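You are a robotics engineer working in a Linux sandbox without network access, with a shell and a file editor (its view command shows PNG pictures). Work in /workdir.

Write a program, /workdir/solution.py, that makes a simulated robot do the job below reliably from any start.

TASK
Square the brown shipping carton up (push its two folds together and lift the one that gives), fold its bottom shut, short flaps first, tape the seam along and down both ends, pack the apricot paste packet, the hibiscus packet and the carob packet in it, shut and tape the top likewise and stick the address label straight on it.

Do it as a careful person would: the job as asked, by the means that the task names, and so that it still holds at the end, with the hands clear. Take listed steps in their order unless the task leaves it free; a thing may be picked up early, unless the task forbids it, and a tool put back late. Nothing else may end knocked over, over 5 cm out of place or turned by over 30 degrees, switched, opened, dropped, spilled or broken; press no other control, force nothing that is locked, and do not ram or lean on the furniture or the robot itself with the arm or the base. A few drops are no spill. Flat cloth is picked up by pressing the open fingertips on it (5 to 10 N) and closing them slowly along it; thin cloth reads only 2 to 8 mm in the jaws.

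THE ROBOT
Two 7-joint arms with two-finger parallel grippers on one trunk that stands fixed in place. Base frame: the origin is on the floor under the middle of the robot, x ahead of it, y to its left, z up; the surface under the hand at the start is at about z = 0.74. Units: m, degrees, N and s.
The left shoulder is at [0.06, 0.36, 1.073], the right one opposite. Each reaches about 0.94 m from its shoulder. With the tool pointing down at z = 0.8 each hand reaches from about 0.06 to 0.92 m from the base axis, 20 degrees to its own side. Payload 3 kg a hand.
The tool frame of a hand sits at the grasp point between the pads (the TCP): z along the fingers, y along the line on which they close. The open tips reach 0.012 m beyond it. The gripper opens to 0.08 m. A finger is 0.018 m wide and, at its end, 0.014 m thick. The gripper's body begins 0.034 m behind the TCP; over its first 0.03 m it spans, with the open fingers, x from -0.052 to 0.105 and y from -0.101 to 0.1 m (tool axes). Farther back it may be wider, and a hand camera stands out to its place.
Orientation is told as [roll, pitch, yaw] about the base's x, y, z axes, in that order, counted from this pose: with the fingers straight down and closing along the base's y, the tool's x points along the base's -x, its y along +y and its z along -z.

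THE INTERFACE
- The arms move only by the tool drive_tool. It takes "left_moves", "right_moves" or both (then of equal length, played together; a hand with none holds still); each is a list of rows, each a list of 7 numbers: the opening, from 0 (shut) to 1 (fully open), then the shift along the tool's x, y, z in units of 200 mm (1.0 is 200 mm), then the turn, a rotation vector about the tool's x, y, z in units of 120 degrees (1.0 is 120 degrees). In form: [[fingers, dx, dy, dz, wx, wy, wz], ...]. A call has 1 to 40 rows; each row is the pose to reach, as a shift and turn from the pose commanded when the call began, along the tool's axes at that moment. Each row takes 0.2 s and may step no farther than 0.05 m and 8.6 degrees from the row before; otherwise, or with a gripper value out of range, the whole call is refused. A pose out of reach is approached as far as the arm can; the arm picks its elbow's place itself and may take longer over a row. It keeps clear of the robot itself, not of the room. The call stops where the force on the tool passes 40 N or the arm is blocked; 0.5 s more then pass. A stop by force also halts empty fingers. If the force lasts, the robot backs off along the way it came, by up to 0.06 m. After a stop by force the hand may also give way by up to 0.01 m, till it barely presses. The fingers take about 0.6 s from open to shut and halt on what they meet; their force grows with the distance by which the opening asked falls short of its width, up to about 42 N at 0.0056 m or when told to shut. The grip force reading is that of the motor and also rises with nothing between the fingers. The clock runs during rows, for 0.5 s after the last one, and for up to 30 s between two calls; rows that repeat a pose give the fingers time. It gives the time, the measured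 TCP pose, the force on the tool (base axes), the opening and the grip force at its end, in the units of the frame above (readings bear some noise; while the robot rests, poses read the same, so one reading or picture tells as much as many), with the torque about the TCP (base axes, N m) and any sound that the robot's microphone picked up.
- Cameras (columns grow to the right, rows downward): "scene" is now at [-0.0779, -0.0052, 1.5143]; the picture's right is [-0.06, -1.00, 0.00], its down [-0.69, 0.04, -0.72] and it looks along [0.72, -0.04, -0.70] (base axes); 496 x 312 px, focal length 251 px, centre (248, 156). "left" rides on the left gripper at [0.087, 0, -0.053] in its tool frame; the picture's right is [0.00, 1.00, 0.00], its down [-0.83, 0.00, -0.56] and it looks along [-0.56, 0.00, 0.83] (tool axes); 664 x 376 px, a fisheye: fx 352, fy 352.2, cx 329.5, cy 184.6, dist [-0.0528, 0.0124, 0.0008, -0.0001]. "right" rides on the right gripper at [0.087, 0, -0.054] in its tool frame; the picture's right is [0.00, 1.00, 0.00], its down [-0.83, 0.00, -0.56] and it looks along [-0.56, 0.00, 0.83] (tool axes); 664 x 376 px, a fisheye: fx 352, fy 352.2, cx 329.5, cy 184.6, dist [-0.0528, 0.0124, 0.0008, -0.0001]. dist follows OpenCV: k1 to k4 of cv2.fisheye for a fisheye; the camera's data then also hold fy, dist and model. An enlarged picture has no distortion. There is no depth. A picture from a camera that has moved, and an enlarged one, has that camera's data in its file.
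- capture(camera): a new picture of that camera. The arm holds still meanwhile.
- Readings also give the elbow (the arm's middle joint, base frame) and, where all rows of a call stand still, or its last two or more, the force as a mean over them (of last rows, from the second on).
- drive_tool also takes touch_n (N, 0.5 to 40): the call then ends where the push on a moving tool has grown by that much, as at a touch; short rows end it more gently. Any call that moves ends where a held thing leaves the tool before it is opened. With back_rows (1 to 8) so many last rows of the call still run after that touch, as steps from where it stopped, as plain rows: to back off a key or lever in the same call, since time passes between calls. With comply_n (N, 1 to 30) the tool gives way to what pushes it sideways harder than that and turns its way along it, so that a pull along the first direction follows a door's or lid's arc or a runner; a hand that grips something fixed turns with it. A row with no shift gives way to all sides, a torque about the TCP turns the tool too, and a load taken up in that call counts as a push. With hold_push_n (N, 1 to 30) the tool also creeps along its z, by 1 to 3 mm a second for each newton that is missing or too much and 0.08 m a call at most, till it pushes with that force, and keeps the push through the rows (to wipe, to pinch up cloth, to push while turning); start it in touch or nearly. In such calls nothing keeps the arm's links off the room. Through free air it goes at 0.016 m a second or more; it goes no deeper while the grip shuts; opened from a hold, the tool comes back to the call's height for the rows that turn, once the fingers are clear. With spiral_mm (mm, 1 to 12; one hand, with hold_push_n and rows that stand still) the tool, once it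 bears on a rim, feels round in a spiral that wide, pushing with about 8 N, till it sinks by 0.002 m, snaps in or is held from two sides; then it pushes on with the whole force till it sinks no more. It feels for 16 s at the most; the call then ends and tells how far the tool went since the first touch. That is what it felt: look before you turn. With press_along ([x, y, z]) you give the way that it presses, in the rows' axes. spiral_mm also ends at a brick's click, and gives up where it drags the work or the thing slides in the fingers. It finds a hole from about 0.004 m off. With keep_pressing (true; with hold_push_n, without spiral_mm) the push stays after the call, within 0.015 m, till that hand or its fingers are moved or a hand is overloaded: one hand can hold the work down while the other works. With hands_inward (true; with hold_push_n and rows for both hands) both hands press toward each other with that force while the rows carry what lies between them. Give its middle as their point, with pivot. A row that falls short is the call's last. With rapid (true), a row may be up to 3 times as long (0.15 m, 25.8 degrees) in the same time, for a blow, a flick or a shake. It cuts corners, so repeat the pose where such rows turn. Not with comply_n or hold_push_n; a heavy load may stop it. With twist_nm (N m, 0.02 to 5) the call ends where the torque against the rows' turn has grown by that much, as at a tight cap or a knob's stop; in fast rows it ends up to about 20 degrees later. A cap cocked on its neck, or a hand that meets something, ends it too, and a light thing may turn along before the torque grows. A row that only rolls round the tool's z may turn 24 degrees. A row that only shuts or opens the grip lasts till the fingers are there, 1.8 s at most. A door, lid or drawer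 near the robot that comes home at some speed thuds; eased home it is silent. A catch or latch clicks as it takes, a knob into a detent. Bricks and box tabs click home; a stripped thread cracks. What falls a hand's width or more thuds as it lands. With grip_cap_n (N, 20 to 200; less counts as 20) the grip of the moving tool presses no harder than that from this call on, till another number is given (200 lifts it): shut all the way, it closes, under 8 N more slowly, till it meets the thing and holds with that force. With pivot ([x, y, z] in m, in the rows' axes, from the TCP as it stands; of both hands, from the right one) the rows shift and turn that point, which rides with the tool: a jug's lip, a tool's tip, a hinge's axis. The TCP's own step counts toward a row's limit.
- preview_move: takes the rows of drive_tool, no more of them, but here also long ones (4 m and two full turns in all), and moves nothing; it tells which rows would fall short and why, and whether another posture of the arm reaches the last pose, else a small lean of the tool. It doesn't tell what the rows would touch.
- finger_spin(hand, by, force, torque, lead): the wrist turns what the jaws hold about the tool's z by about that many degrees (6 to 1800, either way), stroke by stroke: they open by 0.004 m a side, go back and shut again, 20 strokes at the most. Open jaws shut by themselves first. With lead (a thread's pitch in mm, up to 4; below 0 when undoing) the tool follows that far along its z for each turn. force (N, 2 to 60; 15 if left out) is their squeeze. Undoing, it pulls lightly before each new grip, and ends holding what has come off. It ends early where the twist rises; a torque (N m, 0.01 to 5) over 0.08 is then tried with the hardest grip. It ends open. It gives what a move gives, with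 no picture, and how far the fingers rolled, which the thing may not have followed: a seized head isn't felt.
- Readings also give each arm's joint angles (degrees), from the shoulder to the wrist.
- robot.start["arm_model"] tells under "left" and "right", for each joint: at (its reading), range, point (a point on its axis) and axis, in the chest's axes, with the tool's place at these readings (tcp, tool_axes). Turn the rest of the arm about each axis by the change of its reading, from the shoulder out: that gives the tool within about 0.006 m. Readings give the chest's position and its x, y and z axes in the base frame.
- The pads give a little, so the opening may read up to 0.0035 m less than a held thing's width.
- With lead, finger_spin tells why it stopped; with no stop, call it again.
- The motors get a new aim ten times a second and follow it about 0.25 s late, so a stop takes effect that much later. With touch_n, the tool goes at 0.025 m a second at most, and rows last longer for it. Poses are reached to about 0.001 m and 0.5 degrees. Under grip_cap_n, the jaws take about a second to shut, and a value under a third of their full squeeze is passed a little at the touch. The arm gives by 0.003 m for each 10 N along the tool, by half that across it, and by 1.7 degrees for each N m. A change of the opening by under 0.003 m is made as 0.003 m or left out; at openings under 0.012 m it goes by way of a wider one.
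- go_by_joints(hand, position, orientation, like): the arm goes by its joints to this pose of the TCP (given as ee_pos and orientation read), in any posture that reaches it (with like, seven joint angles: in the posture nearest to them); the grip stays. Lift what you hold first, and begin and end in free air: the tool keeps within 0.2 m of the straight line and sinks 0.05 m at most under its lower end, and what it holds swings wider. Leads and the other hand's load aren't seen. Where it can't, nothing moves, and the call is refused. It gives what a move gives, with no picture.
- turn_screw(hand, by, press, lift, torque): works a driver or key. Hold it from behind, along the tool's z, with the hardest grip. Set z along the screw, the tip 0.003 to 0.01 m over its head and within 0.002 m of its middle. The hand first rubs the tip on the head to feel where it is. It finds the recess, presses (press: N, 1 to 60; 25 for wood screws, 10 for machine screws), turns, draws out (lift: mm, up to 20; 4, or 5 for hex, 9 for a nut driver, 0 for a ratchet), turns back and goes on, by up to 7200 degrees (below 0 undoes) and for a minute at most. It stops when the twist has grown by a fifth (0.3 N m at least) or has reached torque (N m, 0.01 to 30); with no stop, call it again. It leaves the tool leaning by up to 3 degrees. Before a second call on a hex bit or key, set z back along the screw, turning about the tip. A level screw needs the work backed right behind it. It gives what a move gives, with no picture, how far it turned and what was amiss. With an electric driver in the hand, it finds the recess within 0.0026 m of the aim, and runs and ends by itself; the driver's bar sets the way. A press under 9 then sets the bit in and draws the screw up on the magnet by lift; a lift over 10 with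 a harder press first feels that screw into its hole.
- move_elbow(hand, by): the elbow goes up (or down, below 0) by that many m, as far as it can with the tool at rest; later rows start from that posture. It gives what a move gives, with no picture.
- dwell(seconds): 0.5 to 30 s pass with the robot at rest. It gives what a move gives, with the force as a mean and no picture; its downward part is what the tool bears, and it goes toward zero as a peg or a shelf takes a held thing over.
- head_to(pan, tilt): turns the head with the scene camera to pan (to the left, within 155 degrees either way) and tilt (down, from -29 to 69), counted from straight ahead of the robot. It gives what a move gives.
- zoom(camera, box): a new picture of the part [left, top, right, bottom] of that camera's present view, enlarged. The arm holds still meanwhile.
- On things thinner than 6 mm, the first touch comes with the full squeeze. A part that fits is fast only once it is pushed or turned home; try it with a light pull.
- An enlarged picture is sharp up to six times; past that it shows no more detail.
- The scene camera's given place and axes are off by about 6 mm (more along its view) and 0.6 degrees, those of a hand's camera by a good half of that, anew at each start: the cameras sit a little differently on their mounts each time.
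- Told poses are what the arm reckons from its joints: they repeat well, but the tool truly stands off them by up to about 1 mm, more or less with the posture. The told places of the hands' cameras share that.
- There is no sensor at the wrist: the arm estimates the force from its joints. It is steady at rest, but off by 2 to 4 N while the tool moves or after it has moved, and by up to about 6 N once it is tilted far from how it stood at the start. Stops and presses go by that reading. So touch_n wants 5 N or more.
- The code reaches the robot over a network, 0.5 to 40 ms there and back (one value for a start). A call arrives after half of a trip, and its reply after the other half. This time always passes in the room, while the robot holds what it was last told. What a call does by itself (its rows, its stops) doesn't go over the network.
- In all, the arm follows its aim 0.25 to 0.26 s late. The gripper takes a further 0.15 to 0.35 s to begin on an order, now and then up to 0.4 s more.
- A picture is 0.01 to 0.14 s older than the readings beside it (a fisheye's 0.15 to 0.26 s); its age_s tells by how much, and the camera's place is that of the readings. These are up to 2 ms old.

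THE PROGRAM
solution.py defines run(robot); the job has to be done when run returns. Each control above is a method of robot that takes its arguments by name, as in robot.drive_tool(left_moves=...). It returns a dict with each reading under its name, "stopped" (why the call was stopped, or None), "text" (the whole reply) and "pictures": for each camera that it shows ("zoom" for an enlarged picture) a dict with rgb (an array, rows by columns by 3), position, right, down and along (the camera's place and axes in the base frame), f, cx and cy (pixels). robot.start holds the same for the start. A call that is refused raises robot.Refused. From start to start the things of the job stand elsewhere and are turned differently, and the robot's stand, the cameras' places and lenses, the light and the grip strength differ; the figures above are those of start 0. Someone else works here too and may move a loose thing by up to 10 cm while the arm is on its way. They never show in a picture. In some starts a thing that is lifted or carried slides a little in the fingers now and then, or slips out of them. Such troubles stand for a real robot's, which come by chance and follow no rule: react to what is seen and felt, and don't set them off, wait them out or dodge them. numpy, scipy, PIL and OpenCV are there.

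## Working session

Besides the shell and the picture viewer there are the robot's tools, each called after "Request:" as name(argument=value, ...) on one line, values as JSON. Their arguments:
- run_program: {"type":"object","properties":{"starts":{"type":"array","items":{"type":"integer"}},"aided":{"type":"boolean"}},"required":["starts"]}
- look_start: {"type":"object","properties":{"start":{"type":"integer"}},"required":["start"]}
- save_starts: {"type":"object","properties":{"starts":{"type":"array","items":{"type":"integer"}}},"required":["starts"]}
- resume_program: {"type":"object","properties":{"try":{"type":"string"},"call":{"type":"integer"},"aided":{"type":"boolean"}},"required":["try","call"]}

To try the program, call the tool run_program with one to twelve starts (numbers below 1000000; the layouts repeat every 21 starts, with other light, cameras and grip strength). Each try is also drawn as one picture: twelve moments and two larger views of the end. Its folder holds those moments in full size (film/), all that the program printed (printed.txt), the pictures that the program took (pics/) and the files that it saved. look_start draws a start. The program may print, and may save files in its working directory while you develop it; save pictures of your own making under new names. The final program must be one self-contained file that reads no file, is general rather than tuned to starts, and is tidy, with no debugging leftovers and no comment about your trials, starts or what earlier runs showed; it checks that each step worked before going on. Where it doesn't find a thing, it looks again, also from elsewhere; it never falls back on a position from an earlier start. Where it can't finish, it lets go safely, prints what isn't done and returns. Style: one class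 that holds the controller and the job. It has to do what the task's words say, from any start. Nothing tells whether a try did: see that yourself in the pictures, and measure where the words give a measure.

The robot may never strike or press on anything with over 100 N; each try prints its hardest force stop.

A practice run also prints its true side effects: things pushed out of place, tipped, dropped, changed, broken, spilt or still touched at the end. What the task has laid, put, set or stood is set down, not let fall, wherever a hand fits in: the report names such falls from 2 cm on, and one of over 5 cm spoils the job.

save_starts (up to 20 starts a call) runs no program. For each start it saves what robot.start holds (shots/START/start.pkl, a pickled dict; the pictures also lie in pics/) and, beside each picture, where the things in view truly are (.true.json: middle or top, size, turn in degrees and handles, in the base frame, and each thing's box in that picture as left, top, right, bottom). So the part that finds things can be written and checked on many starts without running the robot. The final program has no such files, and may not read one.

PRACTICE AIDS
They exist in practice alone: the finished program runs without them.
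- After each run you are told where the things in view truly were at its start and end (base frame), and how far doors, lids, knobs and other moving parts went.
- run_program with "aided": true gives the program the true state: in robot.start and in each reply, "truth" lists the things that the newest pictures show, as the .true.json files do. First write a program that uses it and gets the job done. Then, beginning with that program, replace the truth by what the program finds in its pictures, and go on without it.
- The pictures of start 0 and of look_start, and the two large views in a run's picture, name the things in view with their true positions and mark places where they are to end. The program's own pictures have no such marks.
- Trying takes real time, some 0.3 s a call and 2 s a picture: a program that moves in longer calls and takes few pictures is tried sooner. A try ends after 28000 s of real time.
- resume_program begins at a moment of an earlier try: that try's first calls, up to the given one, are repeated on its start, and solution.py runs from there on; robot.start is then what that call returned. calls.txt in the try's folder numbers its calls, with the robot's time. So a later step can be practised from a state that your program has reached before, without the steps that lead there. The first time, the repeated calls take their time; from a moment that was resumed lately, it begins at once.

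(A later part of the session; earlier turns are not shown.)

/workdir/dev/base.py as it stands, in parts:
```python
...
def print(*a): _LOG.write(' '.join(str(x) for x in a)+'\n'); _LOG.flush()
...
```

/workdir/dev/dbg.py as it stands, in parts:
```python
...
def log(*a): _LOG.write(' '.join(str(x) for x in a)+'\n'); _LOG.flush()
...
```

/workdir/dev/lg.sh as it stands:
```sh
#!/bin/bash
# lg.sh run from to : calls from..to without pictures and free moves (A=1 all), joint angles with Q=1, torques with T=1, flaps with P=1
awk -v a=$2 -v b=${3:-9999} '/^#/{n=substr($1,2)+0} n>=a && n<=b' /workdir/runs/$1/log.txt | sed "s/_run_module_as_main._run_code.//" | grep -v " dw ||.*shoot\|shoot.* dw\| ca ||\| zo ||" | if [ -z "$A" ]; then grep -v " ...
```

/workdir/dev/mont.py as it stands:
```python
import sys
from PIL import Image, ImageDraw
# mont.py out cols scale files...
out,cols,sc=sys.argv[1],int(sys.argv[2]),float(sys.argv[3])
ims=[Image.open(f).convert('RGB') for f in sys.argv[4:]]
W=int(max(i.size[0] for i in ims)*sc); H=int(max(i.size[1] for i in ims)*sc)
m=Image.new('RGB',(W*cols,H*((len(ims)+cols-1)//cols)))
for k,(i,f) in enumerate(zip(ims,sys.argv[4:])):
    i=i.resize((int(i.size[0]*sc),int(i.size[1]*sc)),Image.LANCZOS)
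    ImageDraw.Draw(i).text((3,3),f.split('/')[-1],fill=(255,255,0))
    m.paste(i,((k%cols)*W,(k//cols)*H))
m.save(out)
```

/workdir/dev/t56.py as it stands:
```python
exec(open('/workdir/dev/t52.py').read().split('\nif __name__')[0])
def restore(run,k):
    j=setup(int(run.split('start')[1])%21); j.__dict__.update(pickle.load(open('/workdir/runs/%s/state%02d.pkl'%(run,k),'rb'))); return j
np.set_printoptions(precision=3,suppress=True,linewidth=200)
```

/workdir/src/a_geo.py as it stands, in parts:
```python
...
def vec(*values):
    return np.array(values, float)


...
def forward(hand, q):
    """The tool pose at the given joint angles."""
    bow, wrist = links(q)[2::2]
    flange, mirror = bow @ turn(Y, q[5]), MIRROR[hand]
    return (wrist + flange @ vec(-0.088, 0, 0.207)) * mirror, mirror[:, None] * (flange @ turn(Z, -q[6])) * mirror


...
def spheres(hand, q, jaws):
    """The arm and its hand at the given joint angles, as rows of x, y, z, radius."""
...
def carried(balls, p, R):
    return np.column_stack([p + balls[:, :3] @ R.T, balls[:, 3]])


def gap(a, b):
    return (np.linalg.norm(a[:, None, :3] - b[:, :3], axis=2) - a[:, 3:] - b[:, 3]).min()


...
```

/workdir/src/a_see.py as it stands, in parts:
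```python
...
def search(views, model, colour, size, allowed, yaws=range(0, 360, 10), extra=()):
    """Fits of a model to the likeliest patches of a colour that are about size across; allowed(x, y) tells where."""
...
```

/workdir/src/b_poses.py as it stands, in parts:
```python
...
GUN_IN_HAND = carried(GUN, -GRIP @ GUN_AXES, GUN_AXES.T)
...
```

```bash
cd /workdir && for r in 091_start{12,14,15,2,4,22,25}; do echo $r; grep -A1 "run_tape.tape_wall.roll" runs/$r/log.txt | grep -v "^--" | sed 's/ q\[\([^ ]* \)\{6\}/ q7[/; s/ ||.*HELD red t/ H/; s/ t[0-9]* .*dr |//; s/ tilt.*//; s/   NOTE [0-9]* //; s/.left hand out of reach.*degrees)/OOR/' | awk '/L\[[789]/{p=1} /L\[[23456]/{p=0} p' | tr '\n' ' ' | sed 's/ #/\n#/g' | cut -c1-120 | awk 'NR==1||NR>3'; echo; done
```

```text
091_start12
#203 L[916 82 1004] F[-2 2 -4] T[0.13 -0.02 0.41] o21.9 q7[119] H[-30 19 8]g22
#206 L[908 79 1004] F[-2 3 -4] T[0.15 0.09 0.43] o21.9 q7[116] H[-30 18 8]g22
#207 L[905 77 1004] F[-1 3 -5] T[0.10 -0.10 0.38] o21.9 q7[116] H[-31 17 8]g22
#208 L[903 77 1005] F[3 4 -4] T[0.35 -0.34 0.17] o21.9 q7[114] H[-31 17 8]g22 ['heard: rip']
#209 L[901 76 1004] F[2 4 -4] T[0.39 -0.33 0.26] o22.4 q7[114] H[-31 17 7]g22
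#210 L[901 76 1004] F[2 4 -3] T[0.37 -0.32 0.43] o23.5 q7[116] H[-33 15 7]g21 ['heard: rip']
#211 L[900 76 1005] F[0 3 -4] T[0.29 -0.30 0.35] o24.3 q7[118] H[-33 13 7]g22
#212 L[899 76 1002] F[2 2 -4] T[0.33 -0.38 0.31] o24.6 q7[118] H[-33 12 7]g22 [OOR'] 

091_start14
#205 L[922 107 1009] F[-1 0 -5] T[0.09 -0.56 0.13] o22.0 q7[119] H[-30 18 6]g21 [OOR']
#208 L[918 103 1009] F[0 -1 -4] T[0.10 -0.42 0.06] o22.0 q7[118] H[-30 17 6]g22
#209 L[916 103 1009] F[2 0 -5] T[0.25 -0.56 0.03] o22.0 q7[116] H[-29 17 6]g22
#210 L[914 102 1009] F[4 1 -4] T[0.41 -0.78 0.14] o22.2 q7[116] H[-30 17 6]g22 ['heard: rip']
#211 L[911 101 1009] F[4 1 -5] T[0.35 -0.78 0.19] o22.6 q7[115] H[-31 15 6]g22
#212 L[911 101 1009] F[4 1 -4] T[0.33 -0.83 0.06] o23.6 q7[118] H[-33 14 6]g22
#213 L[911 101 1009] F[4 1 -5] T[0.27 -0.81 0.10] o23.8 q7[118] H[-32 14 5]g22
#214 L[911 102 993] F[3 1 -4] T[0.20 -0.85 0.49] o23.9 q7[118] H[-33 13 5]g22 [OOR'] 

091_start15
#174 L[927 112 1007] F[1 -2 -4] T[0.36 -0.45 0.24] o21.9 q7[119] H[-31 17 8]g22
#177 L[919 109 1007] F[1 -2 -5] T[0.33 -0.41 0.27] o21.9 q7[116] H[-31 17 9]g22
#178 L[917 108 1007] F[4 1 -4] T[0.45 -0.72 0.15] o21.9 q7[115] H[-31 17 9]g22
#179 L[914 106 1007] F[3 1 -5] T[0.42 -0.76 0.32] o22.5 q7[114] H[-32 16 9]g22
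#180 L[914 106 1007] F[4 2 -5] T[0.44 -0.81 0.39] o23.4 q7[117] H[-33 15 9]g22
#181 L[914 106 1008] F[3 0 -5] T[0.44 -0.91 0.49] o24.0 q7[118] H[-33 14 8]g22
#182 L[913 106 1007] F[4 2 -4] T[0.39 -0.88 0.38] o24.0 q7[118] H[-33 14 9]g22
#183 L[913 106 1006] F[3 1 -4] T[0.39 -0.91 0.46] o24.3 q7[118] H[-34 12 8]g22
#184 L[912 106 1006] F[3 1 -5] T[0.38 -0.94 0.41] o24.3 q7[118] H[-34 12 8]g22
#185 L[912 107 998] F[3 0 -4] T[0.36 -0.85 0.30] o24.6 q7[118] H[-34 12 9]g22 [OOR']
#277 L[926 114 1008] F[1 -0 -5] T[0.25 -0.72 0.27] o21.9 q7[119] H[-32 18 7]g22
#278 L[924 113 1008] F[1 0 -3] T[0.40 -0.65 0.14] o21.9 q7[118] H[-32 17 8]g22
#279 L[921 112 1008] F[1 -1 -4] T[0.31 -0.64 0.31] o21.9 q7[117] H[-32 17 8]g22
#280 L[919 110 1009] F[3 1 -5] T[0.35 -0.83 0.24] o21.9 q7[116] H[-32 17 7]g22
#281 L[916 109 1008] F[4 1 -5] T[0.40 -1.04 0.31] o22.2 q7[115] H[-33 16 7]g22 ['heard: rip']
#282 L[917 109 1008] F[4 2 -4] T[0.58 -0.85 0.16] o23.4 q7[118] H[-33 15 7]g22
#283 L[916 108 1008] F[3 -1 -4] T[0.47 -0.76 0.43] o23.7 q7[119] H[-34 14 8]g22 ['heard: rip']
#284 L[915 108 997] F[3 -1 -4] T[0.46 -0.76 0.48] o24.0 q7[118] H[-34 13 7]g22 [OOR'] 

091_start2
#194 L[923 97 1014] F[-4 6 -6] T[0.23 -0.46 0.09] o21.8 q7[118] H[-30 17 6]g27 [OOR']
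#197 L[920 96 1010] F[-2 5 -5] T[0.48 -0.42 0.13] o21.8 q7[118] H[-30 17 6]g27 [OOR']
#198 L[920 96 1009] F[0 6 -4] T[0.56 -0.56 0.04] o21.8 q7[118] H[-29 18 7]g27
#199 L[918 95 1010] F[1 5 -4] T[0.57 -0.64 0.12] o22.2 q7[117] H[-30 18 6]g27 ['heard: rip']
#200 L[917 95 1008] F[-0 6 -6] T[0.55 -0.93 0.29] o22.2 q7[118] H[-30 17 7]g27
#201 L[917 95 1009] F[4 7 -7] T[0.35 -0.91 -0.09] o22.6 q7[118] H[-31 17 6]g27
#202 L[917 96 1001] F[4 7 -7] T[0.43 -1.14 0.08] o22.6 q7[118] H[-32 16 5]g27 [OOR', 'heard: rip'] 

091_start4
#198 L[803 434 1008] F[-1 -3 -7] T[0.39 0.25 0.24] o21.9 q7[118] H[-30 17 8]g25
#201 L[795 432 1009] F[1 -1 -7] T[0.54 0.25 0.07] o21.9 q7[117] H[-30 17 7]g24
#202 L[792 432 1009] F[5 -1 -6] T[0.77 -0.25 0.10] o21.9 q7[116] H[-31 17 7]g25 ['heard: rip']
#203 L[792 432 1009] F[6 -2 -6] T[0.70 -0.31 0.18] o21.9 q7[116] H[-30 17 7]g25
#204 L[792 431 977] F[4 -2 -5] T[0.62 -0.22 0.41] o22.3 q7[114] H[-31 17 7]g25 ['heard: rip, rip'] 

091_start22
#231 L[795 409 1024] F[-2 1 -5] T[0.11 -0.02 0.26] o21.9 q7[115] H[-28 17 9]g36
#234 L[787 408 1024] F[-1 2 -4] T[0.40 -0.03 0.23] o21.9 q7[113] H[-27 18 9]g35
#235 L[784 407 1024] F[2 1 -5] T[0.31 -0.45 0.19] o21.9 q7[112] H[-28 17 8]g35
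#236 L[782 407 1025] F[5 2 -4] T[0.31 -0.64 0.10] o21.9 q7[111] H[-27 17 9]g35 ['heard: rip']
#237 L[781 407 1025] F[6 2 -5] T[0.32 -0.65 0.09] o21.9 q7[111] H[-27 17 9]g35
#238 L[781 407 1025] F[6 2 -5] T[0.30 -0.66 0.10] o22.1 q7[111] H[-28 17 8]g35
#239 L[780 406 1024] F[6 2 -5] T[0.27 -0.67 0.13] o22.1 q7[111] H[-28 16 8]g35
#240 L[779 406 1025] F[6 3 -5] T[0.31 -0.69 0.03] o22.4 q7[111] H[-28 16 9]g35 ['heard: rip']
#241 L[777 406 993] F[0 2 -6] T[0.08 0.01 -0.02] o23.0 q7[110] H[-29 15 8]g35 ['heard: rip'] 

091_start25
#206 L[854 365 1025] F[2 0 -4] T[0.13 -0.18 0.15] o21.8 q7[119] H[-29 17 5]g35
#209 L[846 364 1026] F[9 -0 -6] T[0.18 -0.80 -0.02] o21.8 q7[116] H[-30 18 4]g35 ['heard: rip']
#210 L[846 364 1026] F[9 -1 -5] T[0.25 -0.75 -0.08] o21.8 q7[116] H[-29 18 4]g35
#211 L[845 363 1026] F[10 0 -5] T[0.32 -0.82 -0.20] o21.8 q7[116] H[-29 17 5]g35
#212 L[844 364 1026] F[10 2 -5] T[0.29 -0.93 -0.23] o22.2 q7[116] H[-30 17 4]g35
#213 L[843 363 994] F[3 2 -6] T[0.06 -0.06 -0.05] o22.9 q7[115] H[-30 16 4]g34 ['heard: rip, rip'] 
```

```bash
cd /workdir && sed -n '/^def forward/,/^def carried/p' src/a_geo.py | cut -c1-180; grep -n "LIMITS\|RANGE" src/a_geo.py | cut -c1-220 | head; n=$(grep -n "run_tape" runs/091_start15/log.txt | head -1 | sed 's/.*#\([0-9]*\) .*/\1/'); Q=1 W=260 dev/lg.sh 091_start15 $((n+6)) $((n+36)) | sed 's/tape.run_tape.//; s/ ||.*HELD red t/ H/' | grep -v "steady\|let_go" | tr '\n' ' ' | sed 's/   NOTE [0-9]* //g; s/ #/\n#/g' | cut -c1-150
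```

```text
def forward(hand, q):
    """The tool pose at the given joint angles."""
    bow, wrist = links(q)[2::2]
    flange, mirror = bow @ turn(Y, q[5]), MIRROR[hand]
    return (wrist + flange @ vec(-0.088, 0, 0.207)) * mirror, mirror[:, None] * (flange @ turn(Z, -q[6])) * mirror


def postures(hand, p, R):
    """All joint solutions of a tool pose, sampled along the last joint: angles, elbow tilts, elbows, wrists, forearm ends."""
    mirror = MIRROR[hand]
    p, R, shoulder = p * mirror, mirror[:, None] * R * mirror, SHOULDER["left"]
    q7 = np.radians(np.tile(np.arange(JOINT_LOW[6] + 2, JOINT_HIGH[6], 3.0), 2))
    branch = np.repeat([1.0, -1.0], len(q7) // 2)
    x6, z6 = np.outer(np.cos(q7), R[:, 0]) + np.outer(np.sin(q7), R[:, 1]), R[:, 2]
    d = p - 0.207 * z6 + 0.088 * x6 - shoulder
    upper, lower = math.hypot(0.316, 0.0825), math.hypot(0.384, 0.0825)
    crank = math.atan2(0.0825, 0.316)
    with np.errstate(invalid="ignore", divide="ignore"):
        q4 = np.arccos(((d * d).sum(1) - upper ** 2 - lower ** 2) / (2 * upper * lower))
        q4 += crank + math.atan2(0.0825, 0.384)
        dx, dz = upper * np.sin(crank - q4) - 0.0825, upper * np.cos(crank - q4) + 0.384
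        along, side = d @ z6, (d * x6).sum(1)
        q6 = branch * np.arccos(dz / np.hypot(along, side)) - np.arctan2(side, along)
        c6, s6, c4, s4 = (f(a)[:, None] for a in (q6, q4) for f in (np.cos, np.sin))
        z4, x5 = c6 * z6 - s6 * x6, c6 * x6 + s6 * z6
        x4 = (d - dz[:, None] * z4) / dx[:, None]
        y4 = np.cross(z4, x4)
        q5 = np.arctan2(-(x5 * y4).sum(1), (x5 * x4).sum(1))
        z3, x3 = c4 * z4 - s4 * x4, c4 * x4 + s4 * z4
        sign = np.where(y4[:, 1] * z3[:, 0] - y4[:, 0] * z3[:, 1] < 0, -1.0, 1.0)
        q2, q1 = sign * np.arccos(z3[:, 2]), np.arctan2(-sign * z3[:, 1], sign * z3[:, 0])
        y2 = np.column_stack([np.sin(q1), np.cos(q1), 0 * q1])
        q3 = np.arctan2(-(x3 * y2).sum(1), (x3 * np.cross(y2, z3)).sum(1))
        q = np.degrees(np.column_stack([q1, q2, q3, q4, q5, q6, q7]))
        q[:, 5] = wrap(q[:, 5] - 73) + 73
        ok = ((q > JOINT_LOW) & (q < JOINT_HIGH)).all(1)
        elbow = shoulder + 0.316 * z3 + 0.0825 * x3
        level = np.cross(Z, d)
        tilt = np.degrees(np.arccos(np.clip((y4 * level).sum(1) / np.linalg.norm(level, axis=1), -1, 1)))
    wrist = (d + shoulder)[ok]
    return q[ok], tilt[ok], elbow[ok] * mirror, wrist * mirror, (wrist - 0.08 * np.cross(z6, x6[ok])) * mirror


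def strains(q, tilt):
    """How awkward postures are: elbow swung out, joints near their ends, arm stretched, wrist straight or folded right back."""
    room = np.minimum(q - JOINT_LOW, JOINT_HIGH - q)
    return ((tilt / 45) ** 2 + np.clip(1 - room / vec(20, 20, 20, 25, 20, 20, 25), 0, 1) ** 2 @ vec(2, 2, 2, 7, 2, 2, 2)
            + np.clip(1 - q[:, 5] / 25, 0, 2) ** 2 + (np.maximum(q[:, 5] - 135, 0) / 8) ** 2 + (q[:, 0] / 150) ** 2 + (q[:, 2] / 90) ** 2)


def spheres(hand, q, jaws):
    """The arm and its hand at the given joint angles, as rows of x, y, z, radius."""
    upper, lower, bow, elbow, wrist = links(q)
    inner, axle = -bow[:, 1], 0.08 * heading(90 - q[0])
    arm = np.vstack([beads(SHOULDER["left"] - axle, SHOULDER["left"] + axle, 2, 0.06), beads(SHOULDER["left"], elbow, 4, 0.07),
                     beads(elbow - 0.06 * upper[:, 1], elbow + 0.06 * upper[:, 1], 2, 0.057),
                     beads(elbow, wrist - 0.24 * lower[:, 2], 3, 0.06), beads(wrist, wrist + 0.08 * inner, 2, 0.052),
                     beads(wrist - 0.18 * lower[:, 2] + 0.05 * inner, wrist - 0.05 * lower[:, 2] + 0.09 * inner, 3, 0.037)])
    return np.vstack([arm * (*MIRROR[hand], 1), carried(np.vstack([PALM, fingers(jaws)]), *forward(hand, q))])


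def carried(balls, p, R):
#148 tape_wall.roll L[467 -117 990] F[-6 -4 -4] o24.0 q[32 15 11 135 153 65 -31] H[-29 21 8]g22 tilt92/90
#149 tape_wall.roll L[469 -115 1025] F[-1 -2 -5] o22.8 q[32 11 12 136 153 62 -24] H[-30 19 8]g22 tilt94/90 ['heard: rip']
#150 roll L[512 -95 1069] F[-1 -0 -3] o21.9 q[28 8 11 132 148 58 -6] H[-32 17 8]g22 tilt93/90 ['heard: rip']
#151 press_top.roll L[511 -95 1066] F[-1 -0 2] o21.9 q[28 8 11 132 148 59 -7] H[-32 18 8]g22 tilt94/90
#152 press_top.roll L[511 -95 1066] F[-2 -1 3] o21.9 q[28 8 11 132 148 59 -8] H[-32 18 8]g22 tilt94/90
#153 press_top.roll L[511 -96 1066] F[-2 -1 3] o21.9 q[28 8 11 132 148 59 -8] H[-32 18 8]g22 tilt94/90
#154 press_top.roll L[511 -95 1065] F[-1 -0 3] o22.2 q[28 8 11 132 148 59 -8] H[-31 17 8]g22 tilt94/90
#155 roll L[533 -84 1063] F[-2 -2 2] o22.2 q[27 10 9 130 145 60 -6] H[-32 17 9]g22 tilt93/90 ['heard: rip, rip']
#158 press_top.roll L[596 -53 1085] F[0 -0 3] o22.8 q[23 12 8 124 139 58 15] H[-32 16 8]g22 tilt93/90 ['heard: rip, rip']
#159 press_top.roll L[662 -21 1098] F[-0 0 9] o22.5 q[19 17 6 115 133 58 36] H[-32 16 8]g22 tilt94/90
#160 press_top.roll L[728 12 1098] F[-1 -1 6] o21.9 q[17 24 3 105 128 58 58] H[-31 19 8]g22 tilt93/90
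#161 press_top.roll L[793 45 1082] F[-2 -1 2] o22.2 q[13 33 3 93 123 57 77] H[-31 19 8]g22 tilt93/90
#162 press_top.roll L[855 76 1058] F[1 -1 2] o22.2 q[10 44 2 78 118 57 98] H[-30 18 8]g22 tilt92/90
#163 press_top.roll L[875 86 1057] F[1 -1 2] o22.2 q[10 48 2 72 116 57 101] H[-30 18 8]g22 tilt92/90 ['heard: snap']
#173 roll L[927 112 1007] F[1 -2 -4] o21.9 q[-3 68 27 49 89 46 119] H[-31 18 8]g23 tilt92/90
#174 tape_wall.roll L[927 112 1007] F[1 -2 -4] o21.9 q[-3 68 26 49 89 46 119] H[-31 17 8]g22 tilt92/90
#175 tape_wall.roll L[924 111 1006] F[1 -1 -5] o21.9 q[-4 67 27 51 90 46 118] H[-31 17 8]g22 tilt92/90
#176 tape_wall.roll L[922 109 1008] F[-1 -1 -5] o21.9 q[-4 66 27 52 91 46 117] H[-31 17 9]g22 tilt92/90
#177 tape_wall.roll L[919 109 1007] F[1 -2 -5] o21.9 q[-4 66 28 53 91 46 116] H[-31 17 9]g22 tilt92/90
#178 tape_wall.roll L[917 108 1007] F[4 1 -4] o21.9 q[-5 65 28 55 92 46 115] H[-31 17 9]g22 tilt92/90 
```

```bash
cd /workdir && for r in 091_start{12,14,15,2,4,22,25}; do echo $r; grep -A1 "run_tape.tape_wall.roll\|run_tape.roll" runs/$r/log.txt | grep -v "^--\|press_top" | sed 's/ q\[\([^ ]* \)\{6\}/ q7[/; s/ ||.*HELD red t/ H/; s/ t[0-9]* .*dr |//; s/   NOTE [0-9]* //; s/.left hand out of reach.*degrees)/OOR/; s/ F\[[^]]*\]//; s/ H\[[^]]*\]//' | awk '/L\[[789]/{p=0} /L\[[2345]/{p=1} p' | tr '\n' ' ' | sed 's/ #/\n#/g' | cut -c1-110 | head -10; echo; done; grep -n "JOINT_LOW *[,=]" src/a_geo.py | head -2
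```

```text
091_start12
#167 L[440 -132 990] T[-0.16 0.13 0.56] o21.9 q7[-28]g22 tilt91/90
#168 L[442 -132 990] T[-0.20 0.44 0.53] o21.9 q7[-27]g22 tilt91/90
#169 L[444 -131 990] T[-0.18 0.59 0.39] o21.9 q7[-27]g23 tilt90/90 ['heard: rip']
#170 L[445 -130 990] T[-0.22 0.61 0.34] o22.1 q7[-26]g22 tilt91/90
#171 L[447 -130 991] T[-0.29 0.73 0.43] o22.4 q7[-26]g22 tilt91/90
#172 L[447 -129 990] T[-0.16 1.00 0.64] o23.2 q7[-28]g22 tilt91/90
#173 L[448 -128 1024] T[-0.02 0.25 0.29] o23.0 q7[-25]g22 tilt93/90 ['heard: rip, rip']
#174 L[491 -109 1068] T[-0.03 0.20 0.51] o21.9 q7[-7]g22 tilt93/90 ['heard: rip']
#178 L[514 -99 1063] T[0.17 -0.38 0.37] o22.1 q7[-6]g22 tilt93/90 ['heard: rip, rip'] 

091_start14
#174 L[453 -107 991] T[-0.20 -0.32 0.07] o22.0 q7[-28]g22 tilt91/90
#175 L[455 -106 991] T[-0.26 -0.20 0.15] o22.0 q7[-28]g22 tilt91/90
#176 L[457 -106 991] T[-0.42 0.12 0.10] o22.0 q7[-27]g22 tilt91/90 ['heard: rip']
#177 L[458 -104 991] T[-0.32 0.19 0.08] o22.2 q7[-27]g22 tilt91/90
#178 L[459 -104 991] T[-0.31 0.25 0.10] o22.2 q7[-27]g22 tilt91/90
#179 L[459 -104 991] T[-0.33 0.27 0.08] o22.2 q7[-27]g22 tilt91/90
#180 L[460 -104 990] T[-0.40 0.41 0.20] o22.2 q7[-27]g22 tilt91/90
#181 L[461 -103 1024] T[-0.35 0.48 0.02] o22.4 q7[-23]g21 tilt91/90 ['heard: rip, rip']
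#182 L[502 -84 1069] T[-0.31 -0.37 0.14] o22.0 q7[-6]g22 tilt91/90
#186 L[524 -75 1064] T[0.05 -0.99 0.18] o22.0 q7[-6]g22 tilt91/90 ['heard: rip'] 

091_start15
#143 L[462 -118 990] T[0.13 -0.29 0.43] o21.9 q7[-28]g22 tilt90/90
#144 L[464 -118 990] T[0.08 0.05 0.45] o21.9 q7[-27]g22 tilt91/90
#145 L[466 -118 990] T[0.12 0.20 0.69] o21.9 q7[-26]g22 tilt90/90 ['heard: rip']
#146 L[468 -116 990] T[0.02 0.13 0.56] o22.2 q7[-26]g22 tilt90/90
#147 L[467 -117 990] T[0.00 0.32 0.47] o23.1 q7[-29]g22 tilt91/90
#148 L[467 -117 990] T[-0.09 0.51 0.60] o24.0 q7[-31]g22 tilt92/90
#149 L[469 -115 1025] T[0.17 -0.17 0.42] o22.8 q7[-24]g22 tilt94/90 ['heard: rip']
#150 L[512 -95 1069] T[0.20 -0.13 0.59] o21.9 q7[-6]g22 tilt93/90 ['heard: rip']
#155 L[533 -84 1063] T[0.42 -0.95 0.48] o22.2 q7[-6]g22 tilt93/90 ['heard: rip, rip']
#244 L[462 -122 992] T[0.03 -0.30 0.48] o21.9 q7[-28]g22 tilt91/90

091_start2
#160 L[456 -112 990] T[0.00 -0.19 0.24] o21.8 q7[-29]g27 tilt91/90
#161 L[459 -110 990] T[0.04 -0.28 0.19] o21.8 q7[-28]g27 tilt91/90
#162 L[460 -110 990] T[0.05 0.16 0.13] o21.8 q7[-28]g27 tilt91/90
#163 L[462 -110 989] T[-0.31 0.34 0.19] o21.8 q7[-27]g27 tilt91/90 ['heard: rip']
#164 L[463 -109 990] T[-0.40 0.33 0.05] o21.8 q7[-27]g27 tilt91/90
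#165 L[463 -108 1024] T[-0.02 0.36 0.07] o22.2 q7[-24]g27 tilt91/90 ['heard: rip, rip']
#166 L[504 -91 1068] T[0.05 -0.18 0.18] o21.8 q7[-5]g28 tilt91/90
#170 L[526 -81 1064] T[0.29 -0.99 0.22] o21.8 q7[-6]g27 tilt91/90 ['heard: rip, rip'] 

091_start4
#165 L[298 326 989] T[0.25 0.53 0.24] o21.9 q7[-19]g25 tilt89/90
#166 L[300 326 989] T[0.19 0.89 0.13] o21.9 q7[-18]g24 tilt89/90 ['heard: rip']
#167 L[303 326 989] T[0.25 1.13 0.38] o22.1 q7[-18]g25 tilt89/90
#168 L[303 326 989] T[0.22 1.14 0.32] o21.9 q7[-18]g25 tilt89/90
#169 L[303 326 990] T[0.18 1.20 0.28] o22.1 q7[-18]g25 tilt89/90
#170 L[304 326 1023] T[0.13 1.28 -0.21] o22.1 q7[-10]g25 tilt89/90 ['heard: rip, rip']
#171 L[348 336 1069] T[0.15 0.40 0.27] o21.9 q7[9]g25 tilt89/90
#174 L[372 341 1064] T[0.11 -0.25 0.22] o21.9 q7[6]g25 tilt89/90 ['heard: rip'] 

091_start22
#197 L[297 342 990] T[0.07 0.28 0.30] o21.9 q7[-19]g35 tilt90/86
#198 L[300 342 990] T[-0.02 0.29 0.38] o21.9 q7[-19]g35 tilt90/86
#199 L[302 343 990] T[-0.01 0.56 0.31] o21.9 q7[-18]g35 tilt90/86
#200 L[304 343 990] T[-0.01 0.95 0.25] o21.9 q7[-17]g35 tilt90/86 ['heard: rip']
#201 L[304 343 1024] T[0.04 1.01 -0.14] o21.9 q7[-12]g35 tilt90/86 ['heard: rip']
#202 L[348 349 1069] T[0.05 0.12 0.11] o21.9 q7[8]g35 tilt90/85
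#207 L[374 352 1062] T[0.06 -0.48 0.33] o21.9 q7[6]g35 tilt90/86 ['heard: rip, rip'] 

091_start25
#173 L[361 274 991] T[-0.04 0.04 -0.21] o21.8 q7[-17]g35 tilt90/90
#174 L[364 275 991] T[0.00 0.12 -0.17] o21.8 q7[-17]g35 tilt90/90
#175 L[367 275 991] T[-0.15 0.44 0.00] o21.8 q7[-17]g35 tilt90/90 ['heard: rip']
#176 L[368 275 991] T[-0.14 0.67 -0.26] o21.8 q7[-16]g35 tilt90/90
#177 L[368 276 1024] T[0.09 0.65 -0.22] o21.8 q7[-9]g35 tilt90/90 ['heard: rip, rip']
#178 L[412 284 1069] T[-0.05 -0.16 -0.12] o21.8 q7[10]g35 tilt90/90
#183 L[436 288 1063] T[0.15 -0.82 0.11] o21.8 q7[7]g35 tilt90/90 ['heard: rip'] 

16:JOINT_LOW = np.array([-164.0, -99, -164, 30, -164, -33, -209])
144:    room = np.minimum(q - JOINT_LOW, JOINT_HIGH - q)
```

```bash
cd /workdir && sed -n '/^PALM/,/^def links/p;/^def carried/,$p' src/a_geo.py | cut -c1-200 | grep -v "^$"; cat > dev/t89.py <<'P'
exec(open('/workdir/dev/t56.py').read())
import re
for run,ns in (('091_start1',(210,218,220,329)),('091_start16',(161,169)),('091_start4',(164,165,170)),('091_start22',(196,197)),('091_start25',(172,173)),('091_start14',(173,))):
    for l in open('/workdir/runs/%s/log.txt'%run):
        if l.startswith('#') and int(l.split()[0][1:]) in ns and ' L[' in l:
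            q=vec(*map(float,re.search(r' q\[([^]]*)\]',l).group(1).split())); b=spheres('left',q,0.27); g=carried(GUN_IN_HAND,*forward('left',q))
            print(run,l.split()[0],re.search(r' L\[[^]]*\]',l).group(0),q,'hand-upper %.0f hand-shoulder %.0f gun %.0f wrist %.0f'%tuple(1000*x for x in (gap(b[16:],b[2:8]),gap(b[16:],b[:2]),gap(g,b[:8]),gap(b[11:16],b[:6]))))
P
python3 dev/t89.py
```

```text
PALM = np.vstack([beads((0, -0.077, -0.06), (0, 0.077, -0.06), 5, 0.03), beads((0, 0, -0.11), (0, 0, -0.25), 4, 0.05),
                  beads((0.04, 0, -0.07), (0.087, 0, -0.055), 2, 0.022), (-0.04, 0, -0.057, 0.02)])
def fingers(jaws):
    return np.array([(0, side * (0.04 * jaws + y), z, radius) for side in (-1, 1)
                     for y, z, radius in ((0.007, 0.002, 0.011), (0.013, -0.014, 0.013), (0.019, -0.03, 0.016))])
def links(q):
def carried(balls, p, R):
    return np.column_stack([p + balls[:, :3] @ R.T, balls[:, 3]])
def gap(a, b):
    return (np.linalg.norm(a[:, None, :3] - b[:, :3], axis=2) - a[:, 3:] - b[:, 3]).min()
def clash(a, b):
    """How far the spheres of two arms come inside the room that the robot keeps free round their links."""
    a, b = (np.column_stack([balls[:, :3], balls[:, 3] + 0.018 * (balls[:, 3] > 0.035)]) for balls in (a, b))
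    return (min(0, gap(a, b)) / 0.01) ** 2
def clearances(balls, blocks):
    """The least distance of spheres from each block: rows of x, y, yaw, middle and half sizes, as for block()."""
    dx, dy, up = balls[:, :1] - blocks[:, 0], balls[:, 1:2] - blocks[:, 1], balls[:, 2:3] - TABLE + 0 * blocks[:, 0]
    c, s = np.cos(np.radians(blocks[:, 2])), np.sin(np.radians(blocks[:, 2]))
    outside = abs(np.dstack([c * dx + s * dy, c * dy - s * dx, up]) - blocks[:, 3:6]) - blocks[:, 6:]
    return (np.linalg.norm(np.maximum(outside, 0), axis=2) + np.minimum(outside.max(2), 0) - balls[:, 3:]).min(0)
091_start1 #210  L[274 327 1020] [-72. -21.  22. 174.  59. 115. -16.] hand-upper 59 hand-shoulder 2 gun 18 wrist 86
091_start1 #218  L[274 326 1072] [-75. -35.  22. 174.  62. 127.  -8.] hand-upper 46 hand-shoulder -8 gun 43 wrist 86
091_start1 #220  L[274 327 1072] [-75. -35.  22. 174.  62. 127.  -8.] hand-upper 46 hand-shoulder -8 gun 43 wrist 86
091_start1 #329  L[272 334 1033] [-75. -24.  22. 174.  59. 118. -13.] hand-upper 59 hand-shoulder 5 gun 24 wrist 86
091_start16 #161  L[266 330 1012] [-65. -20.  14. 174.  56. 111. -16.] hand-upper 54 hand-shoulder 5 gun 9 wrist 87
091_start16 #169  L[266 330 1013] [-65. -21.  14. 174.  56. 111. -16.] hand-upper 54 hand-shoulder 5 gun 9 wrist 87
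091_start4 #164  L[285 322 989] [-12. -10. -34. 170.  55. 100. -19.] hand-upper 75 hand-shoulder 93 gun 69 wrist 91
091_start4 #165  L[298 326 989] [-11.  -8. -33. 168.  57. 101. -19.] hand-upper 87 hand-shoulder 106 gun 83 wrist 98
091_start4 #170  L[304 326 1023] [-13. -16. -32. 169.  56. 101. -10.] hand-upper 91 hand-shoulder 108 gun 89 wrist 96
091_start22 #196  L[283 341 990] [-41. -10.  -6. 168.  52. 103. -18.] hand-upper 74 hand-shoulder 60 gun 29 wrist 97
091_start22 #197  L[297 342 990] [-40.  -8.  -6. 166.  54. 103. -19.] hand-upper 87 hand-shoulder 74 gun 44 wrist 101
091_start25 #172  L[348 272 990] [ 16.  -6. -43. 165.  71.  96. -18.] hand-upper 142 hand-shoulder 155 gun 162 wrist 106
091_start25 #173  L[361 274 991] [ 16.  -4. -43. 163.  72.  98. -17.] hand-upper 153 hand-shoulder 164 gun 171 wrist 111
091_start14 #173  L[440 -112 990] [ 20.  14.  24. 139. 152.  66. -29.] hand-upper 260 hand-shoulder 262 gun 456 wrist 127
```

```bash
cd /workdir && Q=1 A=1 W=220 dev/lg.sh 091_start1 208 232 | sed 's/ ||.*HELD red t/ H/' | cut -c1-170; python3 dev/mont.py tmp/m.png 2 1 $(ls runs/091_start18/pics/*zoom.png | tail -2) $(ls runs/091_start14/pics/*zoom.png | sed -n 8,9p)
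```

```text
   SAG 0.1
#210 tape.run_tape L[274 327 1020] F[5 -4 -3] o22.0 q[-72 -21 22 174 59 115 -16] H[-30 17 5]g26 tilt90/90
   NOTE 210 ["left hand out of reach: row 19 (row 19: the arm would meet the robot's body; short by 0.015 m and 1.0 degrees)"]
FAILED 7 RuntimeError('the left hand fell short of its goal') | move:693 < run_tape:1416 < tape:1361 < f:1650
#211 BACK.wait dw H[-30 18 5]g25 tilt90/90
#212 BACK.withdraw R[587 388 956] F[0 3 2] o67.0 q[44 67 20 52 -19 14 -182] H[-30 17 6]g26 tilt90/90
#213 BACK.let_go.withdraw R[586 387 985] F[-0 3 0] o66.7 q[43 64 21 53 -19 16 -182] H[-30 17 6]g26 tilt90/90
#214 BACK.let_go.withdraw R[633 234 1035] F[-2 2 -1] o66.7 q[16 44 36 89 -20 7 -190] H[-30 17 5]g26 tilt90/90
#215 BACK.park.rise R[633 234 1070] F[-1 1 -1] o66.7 q[14 42 38 88 -20 10 -190] H[-30 17 6]g26 tilt90/90
#216 BACK.park.swing_to go | R[527 99 1091] F[-1 0 -1] o66.7 q[22 9 23 112 -8 39 -99] H[-30 17 6]g26 tilt90/90
#217 BACK.park.swing_to go | R[382 -90 1122] F[-2 1 -2] o66.7 q[30 -25 9 136 4 68 -9] H[-29 17 6]g26 tilt90/90
#218 BACK.put_back.approach.rise L[274 326 1072] F[5 -4 -3] o22.0 q[-75 -35 22 174 62 127 -8] H[-30 18 6]g26 tilt90/90
   NOTE 218 ["left hand out of reach: row 4 (row 4: the arm would meet the robot's body; short by 0.011 m and 0.0 degrees)"]
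#219 BACK.put_back.approach.rise L[274 327 1072] F[4 -5 -4] o22.0 q[-75 -35 22 174 62 127 -8] H[-29 17 5]g26 tilt90/90
   NOTE 219 ["left hand out of reach: row 1 (row 1: the arm would meet the robot's body; short by 0.017 m and 0.0 degrees)"]
#220 BACK.put_back.approach.rise L[274 327 1072] F[5 -4 -4] o22.0 q[-75 -35 22 174 62 127 -8] H[-29 17 5]g26 tilt90/90
   NOTE 220 ["left hand out of reach: row 1 (row 1: the arm would meet the robot's body; short by 0.014 m and 0.0 degrees)"]
BACKOFF FAILED RuntimeError('the left hand fell short of its goal')
#221 BACK.wait dw H[-29 17 5]g26 tilt90/90
#222 BACK.put_back.approach.rise L[274 327 1072] F[4 -5 -4] o22.0 q[-75 -35 22 174 62 127 -8] H[-29 17 5]g26 tilt90/90
   NOTE 222 ["left hand out of reach: row 1 (row 1: the arm would meet the robot's body; short by 0.014 m and 0.0 degrees)"]
#223 BACK.put_back.approach.rise L[274 327 1072] F[5 -4 -4] o22.0 q[-75 -35 22 174 62 127 -8] H[-29 17 5]g26 tilt90/90
   NOTE 223 ["left hand out of reach: row 1 (row 1: the arm would meet the robot's body; short by 0.017 m and 0.0 degrees)"]
#224 BACK.put_back.approach.rise L[274 327 1072] F[4 -4 -4] o22.0 q[-75 -35 22 174 62 127 -8] H[-29 17 5]g26 tilt90/90
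   NOTE 224 ["left hand out of reach: row 1 (row 1: the arm would meet the robot's body; short by 0.014 m and 0.0 degrees)"]
BACKOFF FAILED RuntimeError('the left hand fell short of its goal')
STEP 7 tape the bottom at call 224 t=519
#225 tape.see_box.park.swing_to L[270 724 1122] F[-0 -0 -6] o22.0 q[-89 -27 25 136 12 70 -25] H[-29 17 8]g26 tilt1/5
#226 tape.see_box.park.swing_to go | L[270 724 1123] F[-0 1 -5] o22.0 q[-44 -25 -14 136 -6 69 -9] H[-29 17 8]g26 tilt1/5
   SEE model 0.74 [537 376] [19 81 53] err [-1.9 -0.5 1.6]
#228 tape.take.reach_for.approach L[270 724 1123] F[0 0 -2] o55.8 q[-45 -25 -14 136 -6 69 -9] || C[518 445 861] y-163
   NOTE 228 ['heard: thud']
#229 tape.take.reach_for.approach.swing_to L[465 800 1070] F[0 -1 -2] o55.8 q[-28 2 -18 121 -5 42 -92] || C[518 445 861] y-163
#230 tape.take.reach_for.approach.swing_to go | L[465 800 1070] F[0 1 -3] o55.8 q[-6 2 -41 121 -2 43 -94] || C[518 445 861] y-163
#231 tape.take.reach_for.approach.swing_to go | L[464 800 1071] F[0 0 -2] o55.8 q[16 4 -64 122 -0 42 -95] || C[518 445 861] y-163
#232 tape.take.reach_for.approach L[464 801 856] F[1 -0 -1] o55.8 q[-8 30 -36 125 39 18 -122] || C[518 445 861] y-163
```

View /workdir/tmp/m.png

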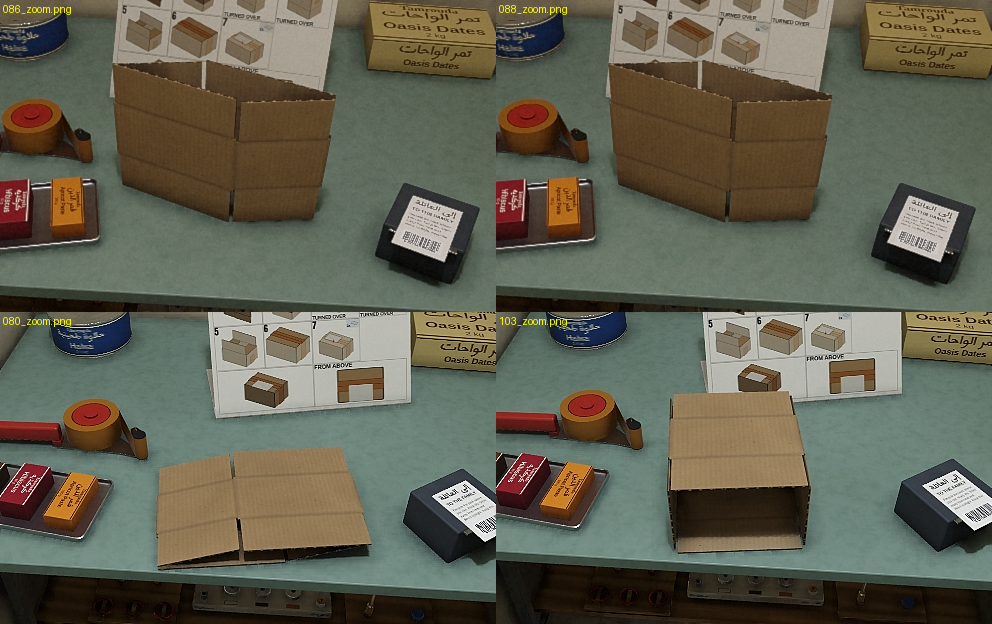

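```bash
cd /workdir && for d in runs/08[2-9]* runs/09*; do awk -v d=$(basename $d) '/square_up.lower dr/{match($0,/L\[[^]]*\] F\[[^]]*\]/); lo=substr($0,RSTART,RLENGTH)} /squeeze_folds dr/{match($0,/L\[[^]]*\] F\[[^]]*\]/); sq=substr($0,RSTART,RLENGTH); p=1; next} p==1{match($0,/L\[[^]]*\] F\[[^]]*\]/); a=substr($0,RSTART,RLENGTH); match($0,/q\[[^]]*\]/); q=substr($0,RSTART,RLENGTH); p=2; next} p==2{print d, lo, sq, a, q, ($0~/stopped/?"STOP":""); exit}' $d/log.txt; done | sed 's/L\[[0-9]* [-0-9]* /z[/g' | cut -c1-150
```

```text
082_start10 z[753] F[2 -2 -1] z[753] F[-4 26 2] z[755] F[-1 -3 -3] q[15 69 11 60 16 44 -81] 
082_start12 z[753] F[0 -0 1] z[754] F[5 26 1] z[755] F[-0 4 -1] q[7 62 11 72 19 48 -102] 
082_start14 z[753] F[-0 1 1] z[753] F[-7 29 7] z[755] F[-0 2 -2] q[-5 49 22 103 14 22 -82] 
082_start5 z[753] F[-2 -0 -2] z[754] F[-7 29 6] z[756] F[-2 4 0] q[4 55 18 90 14 28 -80] 
082_start8 z[753] F[0 0 0] z[753] F[-13 28 7] z[755] F[-0 4 -3] q[11 56 19 90 8 21 -60] 
085_start10 z[753] F[-2 -3 0] z[754] F[-3 26 4] z[756] F[2 -0 -5] q[12 69 17 61 9 42 -76] 
085_start11 z[753] F[0 -1 -0] z[753] F[-12 27 9] z[756] F[-2 0 -1] q[10 55 19 91 10 23 -66] 
085_start12 z[753] F[-0 -0 1] z[754] F[5 28 1] z[756] F[-0 3 -2] q[6 59 12 78 19 45 -103] 
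085_start14 z[754] F[-0 -0 0] z[752] F[-9 30 6] z[755] F[-1 0 1] q[-2 47 20 106 20 21 -86] 
085_start15 z[752] F[-1 -0 -0] z[752] F[-6 30 3] z[755] F[0 2 -2] q[12 50 11 95 28 29 -93] 
085_start17 z[754] F[0 0 0] z[755] F[6 28 2] z[756] F[-0 5 -1] q[8 62 12 72 18 48 -102] 
085_start18 z[753] F[-0 0 3] z[754] F[-3 30 5] z[755] F[-1 3 -0] q[6 65 15 68 14 43 -86] 
085_start19 z[753] F[-0 -0 -0] z[753] F[-8 28 5] z[756] F[-2 0 -3] q[13 49 15 100 25 21 -81] 
085_start20 z[753] F[0 1 -1] z[753] F[-8 29 7] z[756] F[1 1 -1] q[11 49 18 102 21 18 -77] 
085_start9 z[753] F[-1 1 1] z[755] F[16 25 0] z[754] F[1 1 -1] q[16 60 7 74 3 48 -103] STOP
090_start1 z[753] F[1 -0 -1] z[755] F[-0 30 0] z[755] F[2 2 1] q[-19 39 7 113 30 38 -130] 
090_start13 z[753] F[1 -0 2] z[755] F[11 26 2] z[756] F[0 2 -0] q[8 58 16 80 13 47 -106] 
090_start14 z[753] F[-0 0 1] z[753] F[-9 29 6] z[756] F[-1 3 -2] q[-2 47 20 106 21 20 -86] 
090_start16 z[754] F[-1 -1 3] z[759] F[20 21 3] z[756] F[0 -0 4] q[-18 55 11 81 7 62 -143] 
090_start18 z[754] F[-1 -1 2] z[754] F[-2 28 4] z[756] F[-2 3 -0] q[8 62 12 72 19 42 -90] 
090_start19 z[753] F[0 -1 0] z[753] F[6 27 1] z[755] F[1 0 -2] q[9 65 17 68 11 48 -94] 
090_start2 z[752] F[-1 -0 0] z[753] F[-8 31 2] z[755] F[0 5 -2] q[12 68 10 61 18 44 -81] 
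090_start20 z[752] F[1 1 1] z[753] F[6 27 4] z[755] F[1 3 1] q[15 64 9 68 20 48 -99] 
090_start3 z[753] F[1 -0 0] z[753] F[8 28 2] z[755] F[1 2 0] q[10 62 16 74 13 44 -95] 
090_start4 z[754] F[1 0 0] z[755] F[0 29 2] z[756] F[1 3 -3] q[-44 44 32 118 2 30 -107] 
090_start6 z[753] F[0 -1 1] z[753] F[-11 26 7] z[755] F[-2 0 -2] q[19 68 13 64 12 34 -62] 
090_start7 z[753] F[0 -0 0] z[753] F[-6 28 5] z[756] F[-1 2 -2] q[14 53 12 91 25 27 -82] 
091_start1 z[752] F[-1 -0 -0] z[755] F[1 29 1] z[755] F[1 1 -2] q[-36 42 24 115 11 34 -117] 
091_start12 z[754] F[-1 -0 1] z[754] F[-9 30 6] z[757] F[-2 2 -2] q[-1 48 23 108 15 18 -81] 
091_start14 z[753] F[-0 0 1] z[753] F[-9 28 6] z[753] F[0 3 -2] q[14 47 2 99 2 33 -64] STOP
091_start15 z[753] F[1 0 -2] z[753] F[-2 28 4] z[755] F[1 4 -3] q[11 50 12 96 28 28 -92] 
091_start16 z[753] F[-1 -4 4] z[758] F[19 21 0] z[756] F[0 -3 2] q[-18 55 10 81 8 62 -143] 
091_start18 z[753] F[-1 -0 1] z[753] F[-2 28 4] z[754] F[-1 2 2] q[11 67 10 62 7 47 -78] STOP
091_start2 z[754] F[-1 1 0] z[754] F[-7 30 5] z[756] F[-5 4 -2] q[7 68 17 63 9 42 -76] 
091_start22 z[753] F[-1 -0 -1] z[757] F[4 27 2] z[756] F[-0 2 -4] q[-16 43 4 105 27 45 -134] 
091_start25 z[753] F[0 -1 0] z[760] F[16 24 2] z[756] F[2 3 -2] q[-17 52 6 87 14 59 -142] 
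091_start4 z[754] F[-1 -0 -0] z[760] F[15 23 2] z[756] F[2 2 -2] q[-23 49 12 92 9 56 -141] 
```

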